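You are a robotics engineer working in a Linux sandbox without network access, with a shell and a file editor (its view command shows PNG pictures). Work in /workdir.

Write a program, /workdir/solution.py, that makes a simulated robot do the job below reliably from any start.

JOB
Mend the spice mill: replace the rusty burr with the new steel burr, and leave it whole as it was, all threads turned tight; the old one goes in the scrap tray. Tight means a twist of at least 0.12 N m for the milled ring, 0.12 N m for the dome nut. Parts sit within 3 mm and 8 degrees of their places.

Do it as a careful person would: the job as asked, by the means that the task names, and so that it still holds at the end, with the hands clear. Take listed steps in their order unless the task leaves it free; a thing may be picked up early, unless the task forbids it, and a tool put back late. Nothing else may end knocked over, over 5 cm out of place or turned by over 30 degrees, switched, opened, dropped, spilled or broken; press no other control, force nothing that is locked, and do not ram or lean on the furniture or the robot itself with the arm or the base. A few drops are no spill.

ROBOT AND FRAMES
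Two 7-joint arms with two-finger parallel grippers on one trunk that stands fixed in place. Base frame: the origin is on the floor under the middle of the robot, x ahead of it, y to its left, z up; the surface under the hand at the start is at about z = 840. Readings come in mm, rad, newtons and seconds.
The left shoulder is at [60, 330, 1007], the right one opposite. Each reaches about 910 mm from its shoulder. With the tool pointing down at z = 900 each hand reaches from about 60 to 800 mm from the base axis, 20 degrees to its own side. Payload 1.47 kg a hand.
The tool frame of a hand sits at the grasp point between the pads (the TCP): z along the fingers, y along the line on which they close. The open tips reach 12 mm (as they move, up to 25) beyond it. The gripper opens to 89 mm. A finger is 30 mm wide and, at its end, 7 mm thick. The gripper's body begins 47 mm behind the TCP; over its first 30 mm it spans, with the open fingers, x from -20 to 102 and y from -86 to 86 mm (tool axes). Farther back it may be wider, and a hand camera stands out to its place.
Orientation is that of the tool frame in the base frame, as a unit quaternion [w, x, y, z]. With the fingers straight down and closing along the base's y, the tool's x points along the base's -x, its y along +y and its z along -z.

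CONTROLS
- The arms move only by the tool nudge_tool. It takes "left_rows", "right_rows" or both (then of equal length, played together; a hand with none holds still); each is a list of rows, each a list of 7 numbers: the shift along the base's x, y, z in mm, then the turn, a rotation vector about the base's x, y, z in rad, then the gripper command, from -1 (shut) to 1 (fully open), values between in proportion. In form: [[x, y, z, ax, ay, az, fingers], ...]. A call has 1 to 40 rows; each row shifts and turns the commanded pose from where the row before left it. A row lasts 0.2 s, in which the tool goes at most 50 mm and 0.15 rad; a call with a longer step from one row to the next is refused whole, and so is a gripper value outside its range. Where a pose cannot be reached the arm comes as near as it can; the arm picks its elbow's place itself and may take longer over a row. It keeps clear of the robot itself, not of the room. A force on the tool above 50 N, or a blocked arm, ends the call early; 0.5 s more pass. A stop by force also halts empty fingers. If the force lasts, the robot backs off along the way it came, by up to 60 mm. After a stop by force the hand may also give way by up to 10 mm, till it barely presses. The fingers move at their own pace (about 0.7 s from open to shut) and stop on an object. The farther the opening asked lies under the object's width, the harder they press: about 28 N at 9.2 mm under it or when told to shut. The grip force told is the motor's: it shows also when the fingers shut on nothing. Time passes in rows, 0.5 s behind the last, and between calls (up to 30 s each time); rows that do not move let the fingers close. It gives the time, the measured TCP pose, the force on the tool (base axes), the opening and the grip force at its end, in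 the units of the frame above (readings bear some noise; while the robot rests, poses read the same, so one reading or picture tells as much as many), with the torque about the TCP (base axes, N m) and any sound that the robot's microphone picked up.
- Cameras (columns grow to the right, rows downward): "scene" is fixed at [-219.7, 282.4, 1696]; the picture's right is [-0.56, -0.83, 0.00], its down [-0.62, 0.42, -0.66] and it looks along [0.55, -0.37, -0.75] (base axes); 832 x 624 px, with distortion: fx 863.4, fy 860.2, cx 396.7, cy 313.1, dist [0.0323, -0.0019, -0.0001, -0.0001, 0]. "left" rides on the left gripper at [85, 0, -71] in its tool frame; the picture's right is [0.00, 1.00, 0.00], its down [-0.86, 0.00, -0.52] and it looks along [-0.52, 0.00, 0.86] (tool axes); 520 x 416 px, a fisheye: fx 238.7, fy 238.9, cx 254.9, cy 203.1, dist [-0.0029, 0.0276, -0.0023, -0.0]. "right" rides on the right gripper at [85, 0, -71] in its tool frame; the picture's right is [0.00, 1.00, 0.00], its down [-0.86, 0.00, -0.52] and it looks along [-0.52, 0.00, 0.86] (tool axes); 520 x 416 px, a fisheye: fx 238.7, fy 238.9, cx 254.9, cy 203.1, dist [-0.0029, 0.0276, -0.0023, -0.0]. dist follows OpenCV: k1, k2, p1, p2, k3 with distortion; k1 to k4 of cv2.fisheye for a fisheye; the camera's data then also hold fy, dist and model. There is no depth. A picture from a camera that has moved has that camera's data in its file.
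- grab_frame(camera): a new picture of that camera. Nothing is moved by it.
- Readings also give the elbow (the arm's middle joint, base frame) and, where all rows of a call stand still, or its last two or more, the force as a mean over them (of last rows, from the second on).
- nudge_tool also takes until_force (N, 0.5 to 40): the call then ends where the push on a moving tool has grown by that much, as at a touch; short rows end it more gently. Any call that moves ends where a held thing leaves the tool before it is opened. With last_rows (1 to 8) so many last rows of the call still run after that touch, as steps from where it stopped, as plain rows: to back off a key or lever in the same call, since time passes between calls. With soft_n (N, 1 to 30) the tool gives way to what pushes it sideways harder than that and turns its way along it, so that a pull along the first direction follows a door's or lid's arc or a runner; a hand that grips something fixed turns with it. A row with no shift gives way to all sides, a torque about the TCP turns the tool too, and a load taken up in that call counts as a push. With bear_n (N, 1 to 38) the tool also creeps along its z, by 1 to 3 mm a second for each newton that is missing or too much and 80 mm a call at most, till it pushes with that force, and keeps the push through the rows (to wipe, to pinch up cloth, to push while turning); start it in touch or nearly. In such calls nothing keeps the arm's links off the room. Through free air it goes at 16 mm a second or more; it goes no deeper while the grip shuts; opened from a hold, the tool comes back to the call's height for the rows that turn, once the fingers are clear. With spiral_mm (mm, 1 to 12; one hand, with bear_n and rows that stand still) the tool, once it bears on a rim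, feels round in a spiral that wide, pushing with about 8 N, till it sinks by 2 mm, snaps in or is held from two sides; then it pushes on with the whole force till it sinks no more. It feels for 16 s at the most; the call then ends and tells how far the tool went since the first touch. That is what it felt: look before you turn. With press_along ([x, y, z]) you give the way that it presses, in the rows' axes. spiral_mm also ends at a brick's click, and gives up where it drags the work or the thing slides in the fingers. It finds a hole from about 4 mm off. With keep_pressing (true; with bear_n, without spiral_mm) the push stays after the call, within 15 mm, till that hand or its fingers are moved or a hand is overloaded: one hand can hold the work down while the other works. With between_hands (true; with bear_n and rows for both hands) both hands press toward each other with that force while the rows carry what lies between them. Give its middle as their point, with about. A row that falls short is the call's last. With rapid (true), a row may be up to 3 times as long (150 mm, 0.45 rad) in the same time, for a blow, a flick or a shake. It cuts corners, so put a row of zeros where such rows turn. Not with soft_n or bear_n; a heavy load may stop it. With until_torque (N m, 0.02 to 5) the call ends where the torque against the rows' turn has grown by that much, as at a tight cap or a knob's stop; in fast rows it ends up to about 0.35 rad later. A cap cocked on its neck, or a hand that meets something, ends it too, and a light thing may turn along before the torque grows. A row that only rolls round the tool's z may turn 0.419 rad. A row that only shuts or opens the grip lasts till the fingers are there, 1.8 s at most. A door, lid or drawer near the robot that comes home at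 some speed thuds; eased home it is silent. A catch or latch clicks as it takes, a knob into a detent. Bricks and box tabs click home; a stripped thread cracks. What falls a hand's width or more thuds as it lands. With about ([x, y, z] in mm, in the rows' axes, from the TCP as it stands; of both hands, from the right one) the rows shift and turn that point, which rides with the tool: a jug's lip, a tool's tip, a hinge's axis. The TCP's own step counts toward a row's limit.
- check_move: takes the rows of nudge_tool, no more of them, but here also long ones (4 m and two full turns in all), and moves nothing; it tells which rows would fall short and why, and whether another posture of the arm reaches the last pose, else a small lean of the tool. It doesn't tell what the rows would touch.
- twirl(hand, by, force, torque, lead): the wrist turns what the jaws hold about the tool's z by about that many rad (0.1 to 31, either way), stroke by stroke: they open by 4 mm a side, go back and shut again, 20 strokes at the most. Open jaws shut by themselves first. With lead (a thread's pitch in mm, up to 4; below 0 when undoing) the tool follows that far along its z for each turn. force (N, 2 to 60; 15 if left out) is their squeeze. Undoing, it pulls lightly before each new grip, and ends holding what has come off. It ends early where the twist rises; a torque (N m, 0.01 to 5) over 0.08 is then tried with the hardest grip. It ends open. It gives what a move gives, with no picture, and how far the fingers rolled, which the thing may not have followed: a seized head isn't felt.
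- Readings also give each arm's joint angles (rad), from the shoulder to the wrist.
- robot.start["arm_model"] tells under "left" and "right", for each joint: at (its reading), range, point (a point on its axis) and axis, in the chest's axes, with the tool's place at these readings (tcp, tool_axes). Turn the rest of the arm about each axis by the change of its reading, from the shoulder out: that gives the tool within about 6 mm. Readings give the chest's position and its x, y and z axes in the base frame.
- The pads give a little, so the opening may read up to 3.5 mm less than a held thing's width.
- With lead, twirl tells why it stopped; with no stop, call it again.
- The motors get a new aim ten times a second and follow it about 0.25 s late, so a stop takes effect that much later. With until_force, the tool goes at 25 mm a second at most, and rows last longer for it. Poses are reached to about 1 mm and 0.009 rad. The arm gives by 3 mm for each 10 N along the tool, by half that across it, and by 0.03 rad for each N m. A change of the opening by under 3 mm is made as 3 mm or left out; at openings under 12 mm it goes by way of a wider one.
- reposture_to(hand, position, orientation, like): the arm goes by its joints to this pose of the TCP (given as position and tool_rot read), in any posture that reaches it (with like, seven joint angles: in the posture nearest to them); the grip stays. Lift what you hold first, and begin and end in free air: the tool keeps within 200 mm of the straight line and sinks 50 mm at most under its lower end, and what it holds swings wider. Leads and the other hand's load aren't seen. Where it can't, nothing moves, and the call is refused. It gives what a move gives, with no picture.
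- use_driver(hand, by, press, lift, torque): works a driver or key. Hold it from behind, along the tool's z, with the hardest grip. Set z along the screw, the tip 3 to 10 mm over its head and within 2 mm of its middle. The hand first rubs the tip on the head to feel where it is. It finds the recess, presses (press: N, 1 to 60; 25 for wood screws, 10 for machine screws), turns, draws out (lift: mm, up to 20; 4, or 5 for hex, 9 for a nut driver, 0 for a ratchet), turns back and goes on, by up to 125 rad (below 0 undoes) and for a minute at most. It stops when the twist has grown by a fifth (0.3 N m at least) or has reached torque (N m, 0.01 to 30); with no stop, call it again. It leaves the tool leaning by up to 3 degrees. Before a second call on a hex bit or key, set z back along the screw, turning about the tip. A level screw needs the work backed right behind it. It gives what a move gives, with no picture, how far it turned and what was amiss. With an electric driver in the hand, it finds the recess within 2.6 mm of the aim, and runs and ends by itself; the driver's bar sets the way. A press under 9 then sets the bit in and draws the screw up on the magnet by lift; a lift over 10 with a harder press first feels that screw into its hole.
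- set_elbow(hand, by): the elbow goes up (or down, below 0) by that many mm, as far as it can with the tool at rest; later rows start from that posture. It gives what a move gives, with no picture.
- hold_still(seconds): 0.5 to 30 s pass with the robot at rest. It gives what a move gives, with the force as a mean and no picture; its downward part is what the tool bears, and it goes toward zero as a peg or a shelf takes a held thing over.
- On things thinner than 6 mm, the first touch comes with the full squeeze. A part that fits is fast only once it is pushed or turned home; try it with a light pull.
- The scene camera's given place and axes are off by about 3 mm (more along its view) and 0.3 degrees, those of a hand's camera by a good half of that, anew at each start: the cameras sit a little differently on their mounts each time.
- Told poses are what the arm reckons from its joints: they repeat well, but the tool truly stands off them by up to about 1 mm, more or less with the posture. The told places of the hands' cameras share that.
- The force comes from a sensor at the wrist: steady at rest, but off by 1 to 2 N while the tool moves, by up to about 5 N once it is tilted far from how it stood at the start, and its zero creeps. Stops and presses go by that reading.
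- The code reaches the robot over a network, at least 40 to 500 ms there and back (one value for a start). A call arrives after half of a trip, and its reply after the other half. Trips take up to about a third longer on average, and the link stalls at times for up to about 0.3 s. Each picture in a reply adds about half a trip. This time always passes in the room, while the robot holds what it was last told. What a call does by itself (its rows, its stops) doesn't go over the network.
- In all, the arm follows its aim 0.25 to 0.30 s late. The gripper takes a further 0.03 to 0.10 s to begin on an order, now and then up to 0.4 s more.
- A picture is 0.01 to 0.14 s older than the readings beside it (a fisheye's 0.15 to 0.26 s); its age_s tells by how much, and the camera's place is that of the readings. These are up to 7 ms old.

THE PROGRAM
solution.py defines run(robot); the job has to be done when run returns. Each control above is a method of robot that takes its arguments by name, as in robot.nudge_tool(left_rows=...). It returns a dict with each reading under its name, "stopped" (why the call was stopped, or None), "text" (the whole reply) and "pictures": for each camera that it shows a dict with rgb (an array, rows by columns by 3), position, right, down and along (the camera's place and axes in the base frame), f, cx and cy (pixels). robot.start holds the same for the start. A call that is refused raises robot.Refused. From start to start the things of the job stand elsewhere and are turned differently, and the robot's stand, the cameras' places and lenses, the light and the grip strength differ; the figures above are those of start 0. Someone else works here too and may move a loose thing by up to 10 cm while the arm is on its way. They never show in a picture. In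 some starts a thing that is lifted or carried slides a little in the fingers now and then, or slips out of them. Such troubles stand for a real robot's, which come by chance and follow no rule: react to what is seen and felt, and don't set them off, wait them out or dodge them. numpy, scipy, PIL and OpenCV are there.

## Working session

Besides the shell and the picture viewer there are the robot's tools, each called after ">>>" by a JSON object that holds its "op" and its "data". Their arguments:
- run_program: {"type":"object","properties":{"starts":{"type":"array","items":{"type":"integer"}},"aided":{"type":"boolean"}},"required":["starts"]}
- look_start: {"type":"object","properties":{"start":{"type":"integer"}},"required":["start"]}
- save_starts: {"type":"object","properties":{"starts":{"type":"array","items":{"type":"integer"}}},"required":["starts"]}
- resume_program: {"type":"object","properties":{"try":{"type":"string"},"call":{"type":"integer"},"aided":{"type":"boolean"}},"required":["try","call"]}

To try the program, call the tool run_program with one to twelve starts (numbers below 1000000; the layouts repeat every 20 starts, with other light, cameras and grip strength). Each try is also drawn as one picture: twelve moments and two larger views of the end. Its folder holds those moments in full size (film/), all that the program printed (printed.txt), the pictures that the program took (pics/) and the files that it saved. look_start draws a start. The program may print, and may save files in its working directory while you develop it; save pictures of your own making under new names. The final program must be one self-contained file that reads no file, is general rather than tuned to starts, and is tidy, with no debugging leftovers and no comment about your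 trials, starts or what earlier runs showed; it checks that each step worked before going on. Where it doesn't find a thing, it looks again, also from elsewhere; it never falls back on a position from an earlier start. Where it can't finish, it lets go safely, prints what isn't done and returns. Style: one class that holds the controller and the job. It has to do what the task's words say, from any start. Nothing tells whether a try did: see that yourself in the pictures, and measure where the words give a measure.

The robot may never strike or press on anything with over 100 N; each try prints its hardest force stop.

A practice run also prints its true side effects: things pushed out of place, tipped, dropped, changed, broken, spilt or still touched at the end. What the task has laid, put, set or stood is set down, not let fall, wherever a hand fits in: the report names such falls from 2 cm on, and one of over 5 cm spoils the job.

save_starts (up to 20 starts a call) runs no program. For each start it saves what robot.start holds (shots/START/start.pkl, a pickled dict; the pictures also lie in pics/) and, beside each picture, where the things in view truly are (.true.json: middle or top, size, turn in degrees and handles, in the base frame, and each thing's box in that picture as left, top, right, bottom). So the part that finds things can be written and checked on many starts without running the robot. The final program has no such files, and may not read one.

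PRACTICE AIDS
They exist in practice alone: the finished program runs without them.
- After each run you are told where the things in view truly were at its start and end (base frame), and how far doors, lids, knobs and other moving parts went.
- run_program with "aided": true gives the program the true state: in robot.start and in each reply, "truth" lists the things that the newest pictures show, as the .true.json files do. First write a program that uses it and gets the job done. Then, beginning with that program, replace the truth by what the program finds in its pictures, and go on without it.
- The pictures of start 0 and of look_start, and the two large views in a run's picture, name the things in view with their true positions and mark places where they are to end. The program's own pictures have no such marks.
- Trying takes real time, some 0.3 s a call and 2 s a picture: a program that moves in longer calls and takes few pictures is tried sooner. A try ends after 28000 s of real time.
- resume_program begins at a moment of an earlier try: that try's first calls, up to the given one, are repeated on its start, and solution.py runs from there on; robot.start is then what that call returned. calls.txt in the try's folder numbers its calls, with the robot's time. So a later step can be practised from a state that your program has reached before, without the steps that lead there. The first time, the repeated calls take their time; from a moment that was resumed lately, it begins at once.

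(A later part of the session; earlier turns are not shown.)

```bash
cd /workdir/work/v2; ls -la; cat head.py arm.py
```

```text
total 116
drwxr-xr-x 2 agent agent  4096 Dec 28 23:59 .
drwxr-xr-x 4 agent agent  4096 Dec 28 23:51 ..
-rw-r--r-- 1 agent agent   247 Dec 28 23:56 a.txt
-rw-r--r-- 1 agent agent  9169 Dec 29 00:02 arm.py
-rw-r--r-- 1 agent agent  2905 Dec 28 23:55 b.txt
-rw-r--r-- 1 agent agent   243 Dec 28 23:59 build.sh
-rw-r--r-- 1 agent agent  4638 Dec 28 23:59 dev.py
-rw-r--r-- 1 agent agent  4174 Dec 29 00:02 head.py
-rw-r--r-- 1 agent agent 24736 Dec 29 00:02 job.py
-rw-r--r-- 1 agent agent  1113 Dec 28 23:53 lib.py
-rw-r--r-- 1 agent agent  7588 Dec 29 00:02 see.py
-rw-r--r-- 1 agent agent    69 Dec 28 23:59 short.py
-rw-r--r-- 1 agent agent   372 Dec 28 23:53 t4.py
-rw-r--r-- 1 agent agent  1048 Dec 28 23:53 t5.py
-rw-r--r-- 1 agent agent  1764 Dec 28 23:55 t6.py
-rw-r--r-- 1 agent agent  1143 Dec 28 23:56 t7.py
-rw-r--r-- 1 agent agent  1857 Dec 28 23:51 t_scan.py
-rw-r--r-- 1 agent agent    43 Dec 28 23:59 tail.py
"""Mend the spice mill: take it apart, swap the rusty burr for the steel one, and put it together again.

The left arm does the work. Things are found by matching their drawn outlines against the edges in the
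pictures of its hand camera; the spindle's axis is then felt through the grips on the threaded parts.
"""
import math
from collections import namedtuple

import cv2
import numpy as np
from scipy.spatial.transform import Rotation

TABLE = 840.0
SPINDLE_TOP = TABLE + 167.0
LOOKOUT = TABLE + 300.0
PIN_HEIGHT = 10.0
KNOB_REACH = 61.0
FULL_OPENING = 88.8
THREAD_TURNS = 6.0
WRIST_SWING = 2.2
RIGHTING_LEAN = math.radians(68)
GOOD_MATCH = 0.53
TIME_LIMIT = 1800.0
QUARTER = math.pi / 2
YAWS = [math.radians(degrees) for degrees in range(90, 316, 15)] + [math.radians(60)]
UP = np.array([0.0, 0.0, 1.0])
DOWN = Rotation.from_quat([0, 1, 0, 0])

# Sizes in mm. seat: height of the foot over the table in the whole mill. hold: the foot in tool axes when
# gripped. lean: the hand's tilt, which lets it reach down beside the spindle. period: the turn after which
# the thing looks the same again, 0 if it is round. topples: the tilts in degrees at which it can also lie.
Part = namedtuple("Part", "name width radius height seat hold lean pitch period topples",
                  defaults=(None, 0.0, 0.0, 0.0, ()))
NUT = Part("dome nut", 22, 11, 19, 158, (0, 0, 27.0), pitch=1.0, topples=(90, 120, 155))
CRANK = Part("crank", 18, 9, 12, 146, (0, 0, 26.8), period=math.tau)
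RING = Part("milled ring", 32, 16, 10, 136, (0, 0, 26.5), pitch=1.25)
HOPPER = Part("hopper", 20, 44, 66, 70, (0, 0, 77.5), period=math.pi)
SPACER = Part("brass spacer", 16, 8, 21.5, 99, (0, 0, 33.0), topples=(90,))
OLD_BURR = Part("rusty burr", 18, 17, 29, 70, (-18.75, 0, 44.5), math.radians(30), topples=(108, 180))
NEW_BURR = OLD_BURR._replace(name="steel burr")
PLATE = Part("mill", 94, 47, 5, 65)
TRAY = Part("scrap tray", 80, 64, 22, 0)


def lathe(*profile, x=0.0):
    """Rings of points, one for each (radius, height)."""
    angles = np.linspace(0, math.tau, 40, endpoint=False)
    return np.vstack([np.c_[x + r * np.cos(angles), r * np.sin(angles), np.full(40, z)] for r, z in profile])


def slab(x0, x1, half_width, *heights):
    """Points over a level rectangle, once for each height."""
    grid = np.meshgrid(np.linspace(x0, x1, 7), np.linspace(-half_width, half_width, 7), heights)
    return np.stack(grid, -1).reshape(-1, 3)


# bodies: convex pieces. upper, lower: (piece, shade) painted on top when that end faces the camera.
# level: the height of the plainest edges.
Outline = namedtuple("Outline", "bodies upper lower level")
OUTLINES = {
    NUT: Outline([lathe((11, 0), (11, 9)), lathe((10.3, 9), (10, 13), (8.3, 16.5), (4.5, 18.7))],
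                 [], [(lathe((11, 0)), 2), (lathe((3, 0)), 1)], 12),
    CRANK: Outline([lathe((9, 0), (9, 12)), slab(0, 66, 6, 0, 4),
                    lathe((5, 4), (5, 12), (10.5, 24), (10.5, 29), (7, 33), x=KNOB_REACH)],
                   [(lathe((9, 12)), 2), (lathe((3.3, 12)), 1)], [], 12),
    RING: Outline([lathe((16, 0), (16, 10))], [(lathe((15.7, 10)), 2), (lathe((4, 10)), 1)], [], 10),
    HOPPER: Outline([lathe((43.5, 0), (43.5, 4)), lathe((26, 20), (43, 56))],
                    [(lathe((43, 56)), 2), (lathe((40.5, 56)), 1), (slab(-43.5, 43.5, 6, 60), 2),
                     (lathe((10, 66)), 2), (lathe((4.4, 66)), 1)], [], 60),
    SPACER: Outline([lathe((8, 0), (8, 21.5))], [(lathe((8, 21.5)), 2), (lathe((4.4, 21.5)), 1)],
                    [(lathe((8, 0)), 2), (lathe((4.4, 0)), 1)], 21.5),
    OLD_BURR: Outline([lathe((17, 0), (16.5, 5), (12, 18)), lathe((9, 18), (9, 29))],
                      [(lathe((9, 29)), 2), (lathe((4.4, 29)), 1)], [(lathe((17, 0)), 2), (lathe((4.4, 0)), 1)], 29),
    PLATE: Outline([lathe((47, 0), (47, 4.5))], [(lathe((22.5, 12)), 2), (lathe((19, 12)), 1)], [], 5),
    TRAY: Outline([np.array([p for p in slab(-49, 49, 39, 22) if abs(p[0]) == 49 or abs(p[1]) == 39])], [], [], 15),
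}
OUTLINES[NEW_BURR] = OUTLINES[OLD_BURR]
Sight = namedtuple("Sight", "score foot rot")
MILL_BODY = np.vstack([slab(-65, 65, 65, 20, 65), lathe(*((4, z) for z in range(71, 168, 12)))])


class MillJob:
    def __init__(self, robot):
        self.robot = robot
        self.state = dict(robot.start)
        self.deadline = self.state["clock"] + TIME_LIMIT
        self.opening = self.state["left_width"]
        self.camera_shift = np.zeros(3)
        self.axis = self.axis_seen = np.array([420.0, -40.0])
        self.felt = []
        self.on_mill = dict.fromkeys((OLD_BURR, SPACER, HOPPER, RING, CRANK, NUT), 0.0)   # part: height over its seat
        self.loose = {}                                                                   # thing: its last sight
        self.headings = {}                                                                # keyed part: as it was found
        self.fallen = set()                                                               # parts that may lie anyhow
        self.held = self.foot = self.twist = None
        self.take_measured_pose()

    # ------------------------------------------------------------ the arm
    @staticmethod
    def orientation(yaw, lean):
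        return Rotation.from_euler("z", yaw) * DOWN * Rotation.from_euler("y", lean)

    def measured(self):
        w, x, y, z = self.state["left_tool_rot"]
        return np.array(self.state["left_position"], float), Rotation.from_quat([x, y, z, w])

    def wrist(self):
        return self.state["left_joint angles"][6]

    def weight(self):
        return self.state.get("left_mean force", self.state["left_force"])[2]

    def point(self, in_tool):
        position, rot = self.measured()
        return position + rot.apply(in_tool)

    def tcp_for(self, in_tool, place, yaw, lean):
        return np.asarray(place, float) - self.orientation(yaw, lean).apply(in_tool)

    def take_measured_pose(self):
        self.aim, rot = self.measured()
        self.aim_rot = rot
        ahead, across, _ = rot.as_matrix().T
        yaw = math.atan2(-across[0], across[1])
        self.yaw = yaw + math.tau * round((self.wrist() + 3.0 - yaw) / math.tau)
        self.lean = math.asin(ahead[2])

    def rows(self, poses):
        """The steps from the commanded pose through poses of (position, yaw, lean, opening)."""
        rows, last, last_rot = [], self.aim, self.aim_rot
        for position, yaw, lean, opening in poses:
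            rot = self.orientation(yaw, lean)
            turn = (rot * last_rot.inv()).as_rotvec()
            rows.append([float(v) for v in (*(position - last).round(6), *turn.round(8), 2 * opening / FULL_OPENING - 1)])
            last, last_rot = position, rot
        return rows

    def play(self, poses, **options):
        """Go through the poses; return why the arm stopped, if it did."""
        for first in range(0, len(poses), 40):
            if self.state["clock"] > self.deadline:
                raise RuntimeError("the time is up")
            batch = poses[first:first + 40]
            reply = self.robot.nudge_tool(left_rows=self.rows(batch), **options)
            self.state.pop("left_mean force", None)
            self.state.update(reply)
            self.aim, self.yaw, self.lean, self.opening = batch[-1]
            self.aim_rot = self.orientation(self.yaw, self.lean)
            if reply["stopped"] or "bear_n" in options:
                self.take_measured_pose()
            if self.held and self.state["left_width"] < self.held.width - 5:
                raise InterruptedError(f"the {self.held.name} slipped out of the fingers")
            if reply["stopped"]:
                return reply["stopped"]
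        return None

    def path(self, position=None, yaw=None, lean=None, opening=None, step=40.0, turn=0.3, rest=0, start=None):
        """Poses along a straight line from the commanded pose (or from start), with rest still ones at the end."""
        start = start or (self.aim, self.yaw, self.lean, self.opening)
        end = [a if b is None else b for a, b in zip(start, (position, yaw, lean, opening))]
        shift, swing, tip = np.asarray(end[0], float) - start[0], end[1] - start[1], end[2] - start[2]
        if max(abs(start[2]), abs(end[2])) > 0.03 or np.linalg.norm(shift) * turn > 0.5 * abs(swing):
            turn = min(turn, 0.135)
        count = max(1, math.ceil(max(np.linalg.norm(shift) / step, math.hypot(swing, tip) / turn)))
        shares = [i / count for i in range(1, count + 1)] + [1.0] * rest
        return [(start[0] + s * shift, start[1] + s * swing, start[2] + s * tip, min(end[3], FULL_OPENING)) for s in shares]

    def move(self, position=None, yaw=None, lean=None, opening=None, step=40.0, turn=0.3, rest=0, **options):
        return self.play(self.path(position, yaw, lean, opening, step, turn, rest), **options)

    def glide(self, position=None, yaw=None, lean=None, opening=None, step=40.0):
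        """A move through free air, which has to arrive."""
        if self.move(position, yaw, lean, opening, step) or np.linalg.norm(self.measured()[0] - self.aim) > 6:
            raise RuntimeError("the arm is hindered on its way")

    def clear_height(self):
        """The TCP height at which the fingers, and what they hold, pass over the mill."""
        hanging = np.linalg.norm(self.foot) if self.held else 0
        return SPINDLE_TOP + (12 if CRANK in self.on_mill else 0) + max(hanging, 30) + 18

    def rise(self):
        if self.aim[2] < self.clear_height() - 1:
            self.glide(np.r_[self.aim[:2], self.clear_height()], step=30)

    def travel(self, position, yaw, lean, opening=None):
        """Up, across and down to the pose; a short step is made directly."""
        if np.linalg.norm((position - self.aim)[:2]) > 20 or math.hypot(yaw - self.yaw, lean - self.lean) > 0.2:
            self.rise()
            self.glide(np.r_[position[:2], max(self.clear_height(), position[2])], yaw, lean, opening)
        if np.linalg.norm(position - self.aim) > 0.1 or opening not in (None, self.opening):
            self.glide(position, yaw, lean, opening)

    def reaches(self, position, yaw, lean):
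        height = max(self.clear_height(), position[2])
        start, end = np.r_[self.aim[:2], max(height, self.aim[2])], np.r_[position[:2], height]
        poses = [(start + s * (end - start), self.yaw + s * (yaw - self.yaw), self.lean + s * (lean - self.lean), self.opening)
                 for s in np.linspace(0, 1, 7)]
        reply = self.robot.check_move(left_rows=self.rows(poses + [(position, yaw, lean, self.opening)]))
        return "every row is in reach" in reply["text"]

    def centre(self, in_tool, xy):
        """Correct the aim until a point that rides with the tool stands over xy."""
        for _ in range(2):
            error = xy - self.point(in_tool)[:2]
            if np.linalg.norm(error) < 0.55:
                break
            self.move(self.aim + np.r_[error * (1 - 0.4 / np.linalg.norm(error)), 0])

    def shut_on(self, part, width):
        self.move(opening=0, rest=1)
        if abs(self.state["left_width"] - width + 0.4) < 2.5:
            self.held = part
        return self.held is not None

    def release(self):
        self.held = None
        self.move(opening=self.state["left_width"] + 12, rest=1)

    def put_right_arm_aside(self):
        shift = np.array([330.0, -580.0, TABLE + 390]) - self.state["right_position"]
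        count = math.ceil(np.linalg.norm(shift) / 40)
        reply = self.robot.nudge_tool(right_rows=[[*map(float, shift / count), 0, 0, 0, 1]] * count)
        if reply["stopped"]:
            raise RuntimeError("the right arm is hindered on its way")

    # ------------------------------------------------------------ keeping the hand off other things
    def surroundings(self, part):
        """Points on everything known, but for the part itself."""
        things = {p: Sight(1, self.seat_of(p), Rotation.from_euler("z", self.headings.get(p, 0))) for p in self.on_mill}
        things.update(self.loose)
        points = [sight.foot + sight.rot.apply(np.vstack(OUTLINES[p].bodies)) for p, sight in things.items() if p != part]
        return np.vstack(points + [np.r_[self.axis, TABLE] + Rotation.from_euler("z", self.headings[HOPPER]).apply(MILL_BODY)])

    def gap(self, points, position, yaw, lean, opening):
        """How near the fingers, the gripper's body and the wrist come to the points."""
        points = self.orientation(yaw, lean).inv().apply(points - position)
        boxes = [((-15, -opening / 2 - 10, -47), (15, opening / 2 + 10, 25)),
                 ((-20, -86, -77), (102, 86, -47)), ((-45, -60, -250), (102, 60, -77))]
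        return min(np.linalg.norm(points - np.clip(points, low, high), axis=1).min() for low, high in boxes)

    def stance(self, part, place, in_tool, lean, opening, yaws):
        """The yaw, among yaws, at which the hand best reaches a place and stays off the other things."""
        points = self.surroundings(part)
        merits = {yaw: min(self.gap(points, self.tcp_for(in_tool, place, yaw, lean), yaw, lean, opening), 20)
                  - 1.5 * abs(yaw - QUARTER) for yaw in yaws}
        for yaw in sorted(merits, key=merits.get, reverse=True):
            if self.reaches(self.tcp_for(in_tool, place, yaw, lean), yaw, lean):
                return yaw
        return None
```

```bash
cd /workdir/work/v2; cat see.py
```

```text
    # ------------------------------------------------------------ pictures
    @staticmethod
    def plan_view(picture, middle, half, scale):
        """The level plane through middle as the fisheye sees it, in log colours; columns run along x, rows along y."""
        steps = np.arange(-half, half + 1) / scale
        x, y = np.meshgrid(middle[0] + steps, middle[1] + steps)
        rays = np.dstack([x, y, np.full_like(x, middle[2])]) - picture["position"]
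        right, down, along = (rays @ np.asarray(picture[axis]) for axis in ("right", "down", "along"))
        aside = np.maximum(np.hypot(right, down), 1e-9)
        angle = np.arctan2(aside, along)
        bent = angle * np.polyval([*picture["dist"][3::-1], 1], angle ** 2) / aside
        columns = (picture["cx"] + picture["f"] * right * bent).astype(np.float32)
        rows = (picture["cy"] + picture["fy"] * down * bent).astype(np.float32)
        view = cv2.remap(picture["rgb"].astype(np.float32), columns, rows, cv2.INTER_CUBIC)
        return np.log(np.maximum(view, 0) + 25)

    @staticmethod
    def edges(image, faint):
        """Edge directions as doubled angles, of length near 1 where the edge is well over faint."""
        image = cv2.GaussianBlur(image, (0, 0), 1.0)
        gx, gy = (np.atleast_3d(cv2.Scharr(image, cv2.CV_32F, *way, scale=1 / 32)) for way in ((1, 0), (0, 1)))
        field = np.dstack([(gx * gx - gy * gy).sum(2), (2 * gx * gy).sum(2)])
        return field / ((gx * gx + gy * gy).sum(2, keepdims=True) + faint ** 2)

    @staticmethod
    def sketch(part, foot, rot, eye, middle):
        """The part's outline as (corners, shade) in the plane through middle, seen from eye."""
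        outline = OUTLINES[part]
        facing = rot.apply(UP) @ (eye - foot) / np.linalg.norm(eye - foot)
        faces = outline.upper if facing > 0.25 else outline.lower if facing < -0.25 else []
        shapes = []
        for piece, shade in [(body, 1) for body in outline.bodies] + faces:
            rays = rot.apply(piece) + foot - eye
            shapes.append((eye[:2] - middle[:2] + rays[:, :2] * (middle[2] - eye[2]) / rays[:, 2:], shade))
        return shapes

    def match(self, picture, part, spot, rots, reach):
        """The best fit of the part, turned by one of rots and resting within reach of spot."""
        eye, points = picture["position"], np.vstack(OUTLINES[part].bodies)
        middle = spot + OUTLINES[part].level * UP
        scale = min(3.0, 2 * picture["f"] / np.linalg.norm(eye - middle))
        feet = [spot - np.r_[rot.apply(UP)[:2] * part.height / 2, rot.apply(points)[:, 2].min()] for rot in rots]
        sketches = [self.sketch(part, foot, rot, eye, middle) for foot, rot in zip(feet, rots)]
        half = 5 + int(scale * max(np.abs(corners).max() for shapes in sketches for corners, _ in shapes))
        slack = 1 + math.ceil(reach * scale)
        view = self.plan_view(picture, middle, half + slack, scale)
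        seen = self.edges(2 * view - view.mean(2, keepdims=True), 0.03)
        sights = []
        for foot, rot, shapes in zip(feet, rots, sketches):
            canvas = np.zeros((2 * half + 1,) * 2, np.uint8)
            for corners, shade in shapes:
                hull = cv2.convexHull(np.round((corners * scale + half) * 16).astype(np.int32))
                cv2.fillConvexPoly(canvas, hull, 100 * shade, cv2.LINE_AA, 4)
            drawn = self.edges(canvas.astype(np.float32), 15)
            scores = cv2.matchTemplate(seen, drawn, cv2.TM_CCORR) / np.linalg.norm(drawn, axis=2).sum()
            row, column = np.unravel_index(scores[1:-1, 1:-1].argmax(), (2 * slack - 1,) * 2)
            peak = scores[row:row + 3, column:column + 3]
            fine = [(a - c) / min(2 * (a - 2 * b + c), -1e-6) for a, b, c in (peak[1], peak[:, 1])]
            shift = (np.array([column, row]) + 1 - slack + np.clip(fine, -1, 1)) / scale
            sights.append(Sight(float(peak[1, 1]), foot + np.r_[shift, 0], rot))
        return max(sights, key=lambda sight: sight.score)

    @staticmethod
    def middle_of(part, sight):
        return sight.foot + sight.rot.apply(UP) * part.height / 2

    @staticmethod
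    def heading_of(rot):
        x, y, _ = rot.apply([1, 0, 0])
        return math.atan2(y, x)

    @staticmethod
    def attitudes(part, step, toppled=False):
        """The ways the part can stand, or lie, at headings that are step degrees apart."""
        span = 360 if toppled else max(1, round(math.degrees(part.period)))
        return [Rotation.from_euler("yz", [tilt, heading], degrees=True)
                for tilt in (part.topples if toppled else [0]) for heading in range(0, 1 if tilt == 180 else span, step)]

    def sight(self, picture, part, spot, rots, reach):
        """Match the part, then refine its place and attitude."""
        best = self.match(picture, part, spot, rots, reach)
        for step in np.radians([6, 3, 1.5, 0.75]):
            tipped = np.cross(UP, best.rot.apply(UP))
            axes = [UP, tipped / np.linalg.norm(tipped)] if np.linalg.norm(tipped) > 0.05 else [UP] * bool(part.period)
            rots = [best.rot] + [Rotation.from_rotvec(way * step * axis) * best.rot for axis in axes for way in (1, -1)]
            best = self.match(picture, part, np.r_[self.middle_of(part, best)[:2], spot[2]], rots, 3)
        return best

    def scan(self, picture, part, middle, rots):
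        """The likeliest sights of the part within about 200 mm of middle, best first."""
        tiles = [middle + [x, y, 0] for x in range(-160, 161, 80) for y in range(-160, 161, 80)]
        rough = sorted((self.match(picture, part, tile, rots, 42) for tile in tiles), key=lambda sight: -sight.score)
        fine = [self.sight(picture, part, np.r_[self.middle_of(part, sight)[:2], middle[2]], [sight.rot], 5)
                for sight in rough[:8]]
        fine.sort(key=lambda sight: -sight.score)
        return [s for i, s in enumerate(fine) if all(np.linalg.norm(s.foot - other.foot) > 20 for other in fine[:i])]

    def rusty(self, picture, part, sight):
        warmth = self.plan_view(picture, self.middle_of(part, sight), 150, 1.0) @ [1, -1, 0]
        return warmth[142:159, 142:159].mean() > np.median(warmth) + 0.12

    def tray_in(self, picture, middle):
        """The tray, if a red oblong of its size is in view."""
        red = cv2.GaussianBlur(self.plan_view(picture, np.r_[middle, TABLE + 15], 250, 1.0), (0, 0), 1.5) @ [1, -2, 1]
        mask = (red > np.median(red) + 0.5).astype(np.uint8)
        for contour in cv2.findContours(mask, cv2.RETR_EXTERNAL, cv2.CHAIN_APPROX_SIMPLE)[0]:
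            centre, sides, heading = cv2.minAreaRect(contour)
            if np.abs(np.sort(sides) - [80, 100]).max() < 14 and cv2.contourArea(contour) > 0.6 * np.prod(sides):
                rot = Rotation.from_euler("z", heading + 90 * (sides[0] < sides[1]), degrees=True)
                return Sight(1.0, np.r_[middle + centre - 250, TABLE], rot)
        return None

    def room_in(self, picture, middle, half):
        """For each point of a plan view with 2 mm to the pixel: how far bare table reaches around it."""
        view = self.plan_view(picture, np.r_[middle, TABLE], half, 0.5)
        view = cv2.medianBlur(cv2.morphologyEx(view, cv2.MORPH_CLOSE, np.ones((3, 3))), 5)
        colour = view - view.mean(2, keepdims=True)
        odd = np.linalg.norm(colour - np.median(colour, (0, 1)), axis=2) > 0.15
        steep = cv2.morphologyEx(view, cv2.MORPH_GRADIENT, np.ones((3, 3))).max(2) > 0.2
        return 2 * cv2.distanceTransform((~(odd | steep)).astype(np.uint8), cv2.DIST_L2, 5)
```

```bash
cd /workdir/work/v2; cat job.py
```

```text
    # ------------------------------------------------------------ finding things
    def picture(self):
        self.move(rest=1)
        picture = dict(self.robot.grab_frame(camera="left")["pictures"]["left"])
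        picture["position"] = np.asarray(picture["position"]) + self.measured()[1].apply(self.camera_shift)
        return picture

    def overviews(self, first):
        """(middle, picture) from high over first, then from over the rest of the table around the mill."""
        around = [self.axis + (x, y) for x in (-20, -110, 90) for y in (-90, 130, 350)]
        for middle in [first] + [xy for xy in around if np.linalg.norm(xy - first) > 50]:
            position, lean = np.r_[middle, self.clear_height() if self.held else LOOKOUT], self.lean if self.held else 0
            yaw = next((yaw for yaw in (QUARTER, math.pi) if self.reaches(position, yaw, lean)), None)
            if yaw:
                self.travel(position, yaw, lean, None if self.held else FULL_OPENING)
                yield middle, self.picture()

    def seat_of(self, part):
        return np.r_[self.axis, TABLE + part.seat + self.on_mill.get(part, 0)]

    def mill_mark(self):
        return HOPPER if HOPPER in self.on_mill else PLATE

    def mill_from_above(self, xy, yaw=QUARTER):
        """Look straight down on the mill at xy: the picture, and the sight of its hopper or plate."""
        self.travel(np.r_[xy, SPINDLE_TOP + 70], yaw, 0, 60)
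        picture, mark = self.picture(), self.mill_mark()
        floors = [TABLE + mark.seat + lifted for lifted in ([0, PIN_HEIGHT] if mark is HOPPER else [0])]
        rots = self.attitudes(mark, 10)
        if self.headings:
            rots = [Rotation.from_euler("z", self.headings[HOPPER])]
        sights = [self.sight(picture, mark, np.r_[xy, floor], rots, 15) for floor in floors]
        return picture, max(sights, key=lambda sight: sight.score)

    def mill_leads(self):
        yield self.axis
        for middle, picture in self.overviews(self.axis):
            mark = self.mill_mark()
            yield self.scan(picture, mark, np.r_[middle, TABLE + mark.seat], self.attitudes(mark, 15))[0].foot[:2]

    def watch_mill(self):
        """Look at the mill, follow it if it has moved, and return the picture and the sight."""
        for xy in self.mill_leads():
            picture, sight = self.mill_from_above(xy)
            if sight.score > GOOD_MATCH and np.linalg.norm(sight.foot[:2] - xy) > 6:
                picture, sight = self.mill_from_above(sight.foot[:2])
            if sight.score > GOOD_MATCH:
                if np.linalg.norm(sight.foot[:2] - self.axis) > (1.3 if HOPPER in self.on_mill else 2.2):
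                    self.axis, self.axis_seen, self.felt = sight.foot[:2], sight.foot[:2], []
                if HOPPER in self.on_mill:
                    self.on_mill[HOPPER] = round(sight.foot[2] - TABLE - HOPPER.seat)
                return picture, sight
        raise RuntimeError("the mill is not to be seen")

    def calibrate(self, sight):
        """The hand camera sits a little off its told place: shift it so that the sight falls on the axis."""
        error = self.axis - sight.foot[:2]
        if sight.score > GOOD_MATCH and np.linalg.norm(error) < 7:
            self.camera_shift += self.measured()[1].inv().apply(np.r_[error, 0])

    def fits(self, part, picture, sight):
        """Whether the sight is really of this part, and not of another thing that looks like it."""
        others = [self.middle_of(p, s) for p, s in self.loose.items() if p not in (part, TRAY)]
        if any(np.linalg.norm((self.middle_of(part, sight) - other)[:2]) < 15 for other in others):
            return False
        if np.abs(sight.foot[:2] - self.axis).max() < 60:
            return False
        return part not in (OLD_BURR, NEW_BURR) or self.rusty(picture, part, sight) == (part is OLD_BURR)

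    def floor_under(self, xy):
        tray = self.loose.get(TRAY)
        inside = tray and (np.abs(tray.rot.inv().apply(np.r_[xy, TABLE] - tray.foot)[:2]) < [47, 37]).all()
        return np.r_[xy, TABLE + (4 if inside else 0)]

    def inspect(self, part, xy, sure):
        """Look closely for a loose part near xy; from higher up first, unless it is sure to be there."""
        for _ in range(4):
            spot, distance = self.floor_under(xy), (0, 0, part.height + (65 if sure else 130))
            yaw = self.stance(part, spot, distance, 0, FULL_OPENING, YAWS)
            if yaw is None:
                return None
            self.travel(self.tcp_for(distance, spot, yaw, 0), yaw, 0, FULL_OPENING)
            picture = self.picture()
            sight = self.sight(picture, part, spot, self.attitudes(part, 8), 25)
            if part in self.fallen and part.topples:
                lying = self.sight(picture, part, spot, self.attitudes(part, 20, toppled=True), 25)
                sight = lying if lying.score > sight.score + 0.03 else sight
            if sight.score < GOOD_MATCH or not self.fits(part, picture, sight):
                return None
            xy, last = self.middle_of(part, sight)[:2], xy
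            if sure and np.linalg.norm(xy - last) < 6:
                return sight
            sure = True
        return None

    def leads(self, part):
        """Places where a loose part may be, and whether it was left just there."""
        first = self.axis + (0, 130)
        if part in self.loose:
            first = self.middle_of(part, self.loose[part])[:2]
            yield first, part not in self.fallen
        self.fallen.add(part)
        rots = self.attitudes(part, 12) + self.attitudes(part, 30, toppled=True) * (part in self.loose)
        for middle, picture in self.overviews(first):
            sights = self.scan(picture, part, np.r_[middle, TABLE], rots)
            for sight in [s for s in sights if s.score > 0.45 and self.fits(part, picture, s)][:2]:
                yield self.middle_of(part, sight)[:2], False

    def find(self, part):
        sight = next(filter(None, (self.inspect(part, xy, sure) for xy, sure in self.leads(part))), None)
        if sight is None:
            raise RuntimeError(f"the {part.name} is not to be seen")
        if part is HOPPER and (sight.rot * self.loose[part].rot.inv()).magnitude() > QUARTER:
            sight = sight._replace(rot=sight.rot * Rotation.from_euler("z", math.pi))
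        self.loose[part] = sight
        self.fallen.discard(part)
        return sight

    def find_tray(self):
        first = self.loose[TRAY].foot[:2] + (0, 90) if TRAY in self.loose else self.axis + (0, 220)
        for middle, picture in self.overviews(first):
            sight = self.tray_in(picture, middle)
            if sight:
                self.loose[TRAY] = sight
                return sight
        raise RuntimeError("the scrap tray is not to be seen")

    def locate(self, part):
        if part not in self.on_mill:
            return self.find(part)
        picture, sight = self.watch_mill()
        if part is CRANK:
            sight = self.sight(picture, CRANK, self.seat_of(CRANK), self.attitudes(CRANK, 6), 4)
        if part is HOPPER and not self.on_mill[HOPPER]:
            self.headings[HOPPER] = self.heading_of(sight.rot)
        return Sight(sight.score, self.seat_of(part), sight.rot)

    def free_spot(self, part, taken=()):
        """Bare table beside the mill, with room for the part and the fingers."""
        middle, picture = next(self.overviews(self.axis + (0, 330)))
        room = self.room_in(picture, middle, 100)
        points = np.vstack([self.surroundings(part), *taken])[:, :2]
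        knob = KNOB_REACH * np.array([math.cos(self.headings[CRANK]), math.sin(self.headings[CRANK])])

        def merit(xy):
            gaps = []
            for centre in [xy, xy + knob] if part is CRANK else [xy]:
                column, row = np.clip(np.round((centre - middle) / 2 + 100).astype(int), 0, 200)
                gaps += [room[row, column], np.linalg.norm(points - centre, axis=1).min()]
            return min(min(gaps) - part.radius, 50) - 0.03 * np.linalg.norm(xy - self.axis)

        best = max((self.axis + (x, y) for x in range(-120, 91, 10) for y in range(200, 471, 10)), key=merit)
        if merit(best) < 15:
            raise RuntimeError(f"there is no room for the {part.name}")
        return np.r_[best, TABLE]

    def survey(self):
        """Find the mill, how its keyed parts point, the tray and the spare burr."""
        self.put_right_arm_aside()
        picture = dict(self.robot.start["pictures"]["left"])
        picture["position"] = np.asarray(picture["position"])
        sight = self.scan(picture, HOPPER, self.seat_of(HOPPER), self.attitudes(HOPPER, 15))[0]
        if sight.score > GOOD_MATCH:
            self.axis = self.axis_seen = sight.foot[:2]
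        picture, front = self.watch_mill()
        crank = self.sight(picture, CRANK, self.seat_of(CRANK), self.attitudes(CRANK, 6), 4)
        self.headings = {HOPPER: self.heading_of(front.rot), CRANK: self.heading_of(crank.rot)}
        if self.reaches(self.aim, 3 * QUARTER, 0):
            _, back = self.mill_from_above(self.axis, 3 * QUARTER)
            if back.score > GOOD_MATCH:
                self.axis = self.axis_seen = (front.foot[:2] + back.foot[:2]) / 2
                self.calibrate(back)
        self.find_tray()
        self.find(NEW_BURR)

    # ------------------------------------------------------------ threads
    def feel_axis(self):
        """A grip on a part that sits on the spindle tells where the axis is along the closing line."""
        position, rot = self.measured()
        across = rot.apply([0, 1, 0])[:2]
        self.felt = self.felt[-9:] + [(across, across @ position[:2])]
        lines = np.array([line for line, _ in self.felt])
        gaps = np.array([offset for _, offset in self.felt]) - lines @ self.axis_seen
        self.axis = self.axis_seen + np.linalg.solve(lines.T @ lines + 0.3 * np.eye(2), lines.T @ gaps)

    def on_thread(self, idle):
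        """Pull lightly: a part on its thread holds the hand back."""
        low = self.aim
        self.move(low + 2.5 * UP, rest=3)
        holds = self.weight() - idle < -1.7
        if holds:
            self.move(low)
        return holds

    def regrip(self, part, wrist):
        """Let go of a part on its thread, roll the wrist and grip it anew; return the readings with no load."""
        self.held = None
        loose = self.path(opening=part.width + 10, rest=1)
        tcp = self.seat_of(part) + (part.hold[2] - 0.3) * UP
        self.play(loose + self.path(tcp, self.yaw + wrist - self.wrist(), turn=0.4, rest=3, start=loose[-1]))
        idle = self.weight(), self.state["left_torque"][2]
        if not self.shut_on(part, part.width):
            raise RuntimeError(f"the {part.name} is not where it was on the spindle")
        self.foot = np.array(part.hold)
        self.feel_axis()
        return idle

    def stroke(self, part, wrist, turn, **options):
        """Turn the held part along its thread until the wrist stands at that angle; return why it stopped."""
        before, swing = self.yaw, wrist - self.wrist()
        tcp = np.r_[self.axis, self.aim[2] + part.pitch * swing / math.tau]
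        stopped = self.move(tcp, before + swing, turn=turn, rest=2, **options)
        raised = self.on_mill[part] + part.pitch * (self.yaw - before) / math.tau
        self.on_mill[part] = float(np.clip(raised, 0, part.pitch * THREAD_TURNS))
        return stopped

    def unscrew(self, part):
        for _ in range(16):
            idle, _ = self.regrip(part, -WRIST_SWING)
            self.stroke(part, WRIST_SWING, 0.4)
            self.feel_axis()
            if self.on_mill[part] > part.pitch * (THREAD_TURNS - 0.3) and not self.on_thread(idle):
                return
        raise RuntimeError(f"the {part.name} does not come off")

    def start_thread(self, part, idle):
        """Turn the part back on the thread's end, then forward under a light push; return whether it took."""
        self.on_mill[part] = part.pitch * THREAD_TURNS
        self.move(self.aim + 0.5 * UP)
        self.move(np.r_[self.axis, self.aim[2]], self.yaw + WRIST_SWING - self.wrist(), turn=0.4)
        self.move(self.aim - 1.7 * UP, rest=2)
        self.stroke(part, -WRIST_SWING, 0.2, until_torque=0.1)
        if self.on_thread(idle):
            return True
        del self.on_mill[part]
        return False

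    def screw_on(self, part):
        for _ in range(16):
            _, idle_twist = self.regrip(part, WRIST_SWING)
            near_seat = self.on_mill[part] < 1.2 * part.pitch
            if self.stroke(part, -WRIST_SWING, 0.15 if near_seat else 0.4, until_torque=0.08):
                if self.wrist() < -1.6:
                    _, idle_twist = self.regrip(part, 0)
                if self.tighten(idle_twist):
                    return
        raise RuntimeError(f"the {part.name} does not get tight")

    def tighten(self, idle_twist):
        """Turn on in small steps until the twist that the wrist feels at rest is well over the one asked for."""
        twists = []
        for _ in range(13):
            self.move(yaw=self.yaw - 0.08)
            twists.append(self.state["left_torque"][2] - idle_twist)
            if twists[-1] > 0.22 or sum(twist > 0.165 for twist in twists) >= 2:
                return True
            if len(twists) > 3 and max(twists) < 0.05:
                break
        return max(twists) > 0.135

    # ------------------------------------------------------------ taking and putting
    def grip_yaws(self, part, sight):
        """Keyed parts are taken across their bar, round ones from any side."""
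        if part.period:
            yaw = self.heading_of(sight.rot) % math.pi
            return [yaw for yaw in (yaw, yaw + math.pi) if 0.7 < yaw < 5.6]
        return [QUARTER] if part in self.on_mill else YAWS

    def grip(self, part, sight, shunned):
        """Close the fingers on the part where it was seen; return whether they hold it."""
        mounted, opening = part in self.on_mill, part.width + 14
        yaws = self.grip_yaws(part, sight)
        fresh = [yaw for yaw in yaws if all(abs(yaw - other) > 0.6 for other in shunned)] or yaws
        yaw = min(yaws) if mounted else self.stance(part, sight.foot, part.hold, part.lean, opening, fresh)
        if yaw is None:
            raise RuntimeError(f"the {part.name} is out of reach")
        shunned.append(yaw)
        goal = self.tcp_for(part.hold, sight.foot, yaw, part.lean)
        depth = SPINDLE_TOP - sight.foot[2] if mounted and part.lean else 14 if part is HOPPER else part.height
        self.travel(goal + (depth + 6) * UP, yaw, part.lean, opening)
        self.centre(part.hold, sight.foot[:2])
        if not self.move(np.r_[self.aim[:2], goal[2]], step=5, until_force=6):
            self.centre(part.hold, sight.foot[:2])
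            if self.shut_on(part, part.width):
                position, rot = self.measured()
                self.foot = rot.inv().apply(sight.foot - position) * [1, 0, 1]
                self.twist = self.heading_of(sight.rot) - yaw
                return True
            self.move(opening=opening, rest=1)
        self.glide(np.r_[self.aim[:2], goal[2] + depth + 6], step=15)
        return False

    def stand_up(self, part, sight):
        """Take a toppled part from above, lean the hand so that the part comes about upright, and set it down."""
        axis, middle = sight.rot.apply(UP), self.middle_of(part, sight)
        spot = self.free_spot(part)
        foot_end = math.atan2(-axis[1], -axis[0]) % math.tau
        choices = [(foot_end, RIGHTING_LEAN), ((foot_end + math.pi) % math.tau, RIGHTING_LEAN if part is SPACER else 0)]
        if axis[2] < -0.99:
            choices = [(yaw, RIGHTING_LEAN) for yaw in (math.pi, QUARTER, 3 * QUARTER)]
        points = sight.foot + sight.rot.apply(np.vstack(OUTLINES[part].bodies))
        opening, self.fallen = 2 * part.radius + 16, self.fallen | {part}
        for yaw, lean in choices:
            overhang = -self.orientation(yaw, 0).inv().apply(points - middle)[:, 0].min()
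            hold = np.array([min(0, overhang - 19) if lean else 0, 0, 26.5])
            place = self.floor_under(middle[:2])
            tcp = self.tcp_for(hold, place, yaw, 0)
            if 0.7 < yaw < 5.6 and self.gap(self.surroundings(part), tcp, yaw, 0, opening) > 2 and self.reaches(tcp, yaw, 0):
                break
        else:
            raise RuntimeError(f"the {part.name} lies where the hand cannot take it")
        self.travel(tcp + (2 * part.radius + 6) * UP, yaw, 0, opening)
        if self.move(tcp, step=5, until_force=6) or not self.shut_on(part, 2 * part.radius):
            self.move(opening=opening, rest=1)
            return
        position, rot = self.measured()
        points = rot.inv().apply(points - position)
        self.foot, self.twist = points[self.orientation(0, lean).apply(points)[:, 2].argmin()] * [1, 0, 1], 0
        del self.loose[part]
        self.glide(self.aim + 20 * UP, step=8)
        yaw = self.stance(part, spot, self.foot, lean, opening, YAWS if lean else [QUARTER])
        if yaw is None or not self.set_down(spot, yaw, lean):
            raise RuntimeError(f"there is no room to stand the {part.name} up")

    def take(self, part):
        shunned = []
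        for _ in range(8):
            sight = self.locate(part)
            if sight.rot.apply(UP)[2] < 0.9:
                self.stand_up(part, sight)
            elif self.grip(part, sight, shunned):
                break
            elif part in self.on_mill and len(shunned) > 1:
                del self.on_mill[part]
                self.loose[part] = Sight(0.0, np.r_[self.axis + (0, 100), TABLE], sight.rot)
                self.fallen.add(part)
        else:
            raise RuntimeError(f"the fingers get no hold of the {part.name}")
        if part not in self.on_mill:
            del self.loose[part]
            self.glide(self.aim + 20 * UP, step=8)
            return
        self.feel_axis()
        if part.pitch:
            self.unscrew(part)
        if self.move(self.aim + (SPINDLE_TOP + 8 - self.point(self.foot)[2]) * UP, step=5, until_force=10):
            raise RuntimeError(f"the {part.name} sticks on the spindle")
        del self.on_mill[part]

    def set_down(self, spot, yaw, lean):
        """Stand the held part on the spot; return False, still holding it, if something else is met there."""
        part = self.held
        self.travel(self.tcp_for(self.foot, spot + 32 * UP, yaw, lean), yaw, lean)
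        touched = self.move(self.aim - 18 * UP, step=5, until_force=4) or self.move(self.aim - 20 * UP, step=2, until_force=3)
        foot = self.point(self.foot)
        if not touched or foot[2] > spot[2] + 12:
            self.rise()
            return False
        self.loose[part] = Sight(1.0, np.r_[foot[:2], spot[2]], Rotation.from_euler("z", yaw + self.twist))
        self.release()
        self.glide(self.aim + 40 * UP, step=20)
        return True

    def thread_onto_spindle(self):
        """Lower the held part over the spindle, and feel round for it if the part comes to rest too high."""
        part = self.held
        goal = TABLE + part.seat + part.pitch * THREAD_TURNS
        self.centre(self.foot, self.axis)
        for attempt in range(5):
            self.move(self.aim + (goal - 5 - self.point(self.foot)[2]) * UP, step=2.5, until_force=3.5)
            short = self.point(self.foot)[2] - goal
            if short < (9 if attempt else 1.5 if part is NUT else 4):
                return True
            if part is HOPPER and attempt % 2 and short < PIN_HEIGHT + 9:
                swings = 0.06 * np.sin(np.linspace(0, math.tau, 17))
                self.play([(self.aim, self.yaw + swing, 0, 0) for swing in swings], bear_n=4)
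            else:
                self.move(rest=3, bear_n=6, spiral_mm=2.5, press_along=[0, 0, -1])
        return False

    def fit(self):
        """Put the held part in its place on the mill; return whether it sits there."""
        part, yaw = self.held, QUARTER
        if part.period:
            yaw = (self.headings[part] - self.twist - 0.6) % math.tau + 0.6
        self.travel(self.tcp_for(self.foot, np.r_[self.axis, SPINDLE_TOP + 12], yaw, part.lean), yaw, part.lean)
        self.move(rest=3)
        idle = self.weight()
        if not self.thread_onto_spindle() or part.pitch and not self.start_thread(part, idle):
            self.move(self.aim + (SPINDLE_TOP + 12 - self.point(self.foot)[2]) * UP, step=5, until_force=10)
            self.park(self.free_spot(part))
            self.watch_mill()
            return False
        self.on_mill.setdefault(part, 0.0)
        if part.pitch:
            self.screw_on(part)
        self.release()
        self.glide(np.r_[self.aim[:2], self.clear_height()], step=15)
        self.watch_mill()
        return self.on_mill[part] <= 1.5 * part.pitch

    def park(self, spot):
        taken, yaw = [], self.yaw if self.held.period else float(np.clip(self.yaw, QUARTER, 3 * QUARTER))
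        for _ in range(3):
            if self.set_down(spot, yaw, self.lean):
                return True
            taken.append(spot)
            spot = self.free_spot(self.held, taken)
        raise RuntimeError(f"the {self.held.name} cannot be set down")

    def scrap(self):
        """Stand the held part in the tray; return whether it is seen there."""
        part = self.held
        if not any(self.set_down(self.floor_under(self.find_tray().foot[:2]), QUARTER, part.lean) for _ in range(3)):
            raise RuntimeError(f"the {part.name} cannot be set down in the tray")
        self.find_tray()
        return self.floor_under(self.find(part).foot[:2])[2] > TABLE

    def after_slip(self):
        """Note where the part has gone: back down the spindle, or to the table under the hand."""
        part, foot = self.held, self.point(self.foot)
        self.held = None
        self.move(opening=part.width + 14, rest=6)
        if np.linalg.norm(foot[:2] - self.axis) < 8:
            self.on_mill.setdefault(part, part.pitch * THREAD_TURNS)
        else:
            self.on_mill.pop(part, None)
            self.loose[part] = Sight(0.0, np.r_[foot[:2], TABLE], Rotation.from_euler("z", self.yaw + self.twist))
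            self.fallen.add(part)
        self.glide(np.r_[self.aim[:2], max(self.aim[2], self.clear_height())], step=15)

    def carry(self, part, put):
        """Take the part and put it, until it is where it belongs."""
        for _ in range(4):
            try:
                self.take(part)
                if put():
                    return
            except InterruptedError as trouble:
                print(f"{trouble}; taking it again")
                self.after_slip()
        raise RuntimeError(f"the {part.name} does not get to its place")

    # ------------------------------------------------------------ the job
    def take_off(self, part):
        spot = self.free_spot(part)
        self.carry(part, lambda: self.park(spot))

    def steps(self):
        yield "find the mill, the tray and the steel burr", self.survey
        yield "take off the dome nut", lambda: self.take_off(NUT)
        yield "set the camera by the spindle", lambda: self.calibrate(self.mill_from_above(self.axis)[1])
        for part in (CRANK, RING, HOPPER, SPACER):
            yield f"take off the {part.name}", lambda part=part: self.take_off(part)
        yield "put the rusty burr in the scrap tray", lambda: self.carry(OLD_BURR, self.scrap)
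        for part in (NEW_BURR, SPACER, HOPPER, RING, CRANK, NUT):
            yield f"fit the {part.name}", lambda part=part: self.carry(part, self.fit)

    def withdraw(self):
        """Set down whatever is still held, and take the hand up and away."""
        self.deadline = self.state["clock"] + 120
        try:
            if self.held and self.held not in self.on_mill:
                self.park(self.free_spot(self.held))
        except (RuntimeError, InterruptedError, self.robot.Refused) as trouble:
            print(trouble)
            self.held = None
            self.move(np.r_[self.aim[:2], TABLE], step=5, until_force=4)
        self.release()
        self.move(np.r_[self.aim[:2], LOOKOUT], step=20)

    def run(self):
        steps = list(self.steps())
        try:
            while steps:
                steps[0][1]()
                steps.pop(0)
            print("The mill is whole again with the steel burr; the rusty burr is in the scrap tray.")
        except (RuntimeError, InterruptedError, self.robot.Refused) as trouble:
            print(f"Stopped, as {trouble}. Not done: {'; '.join(name for name, _ in steps)}.")
        self.withdraw()
```

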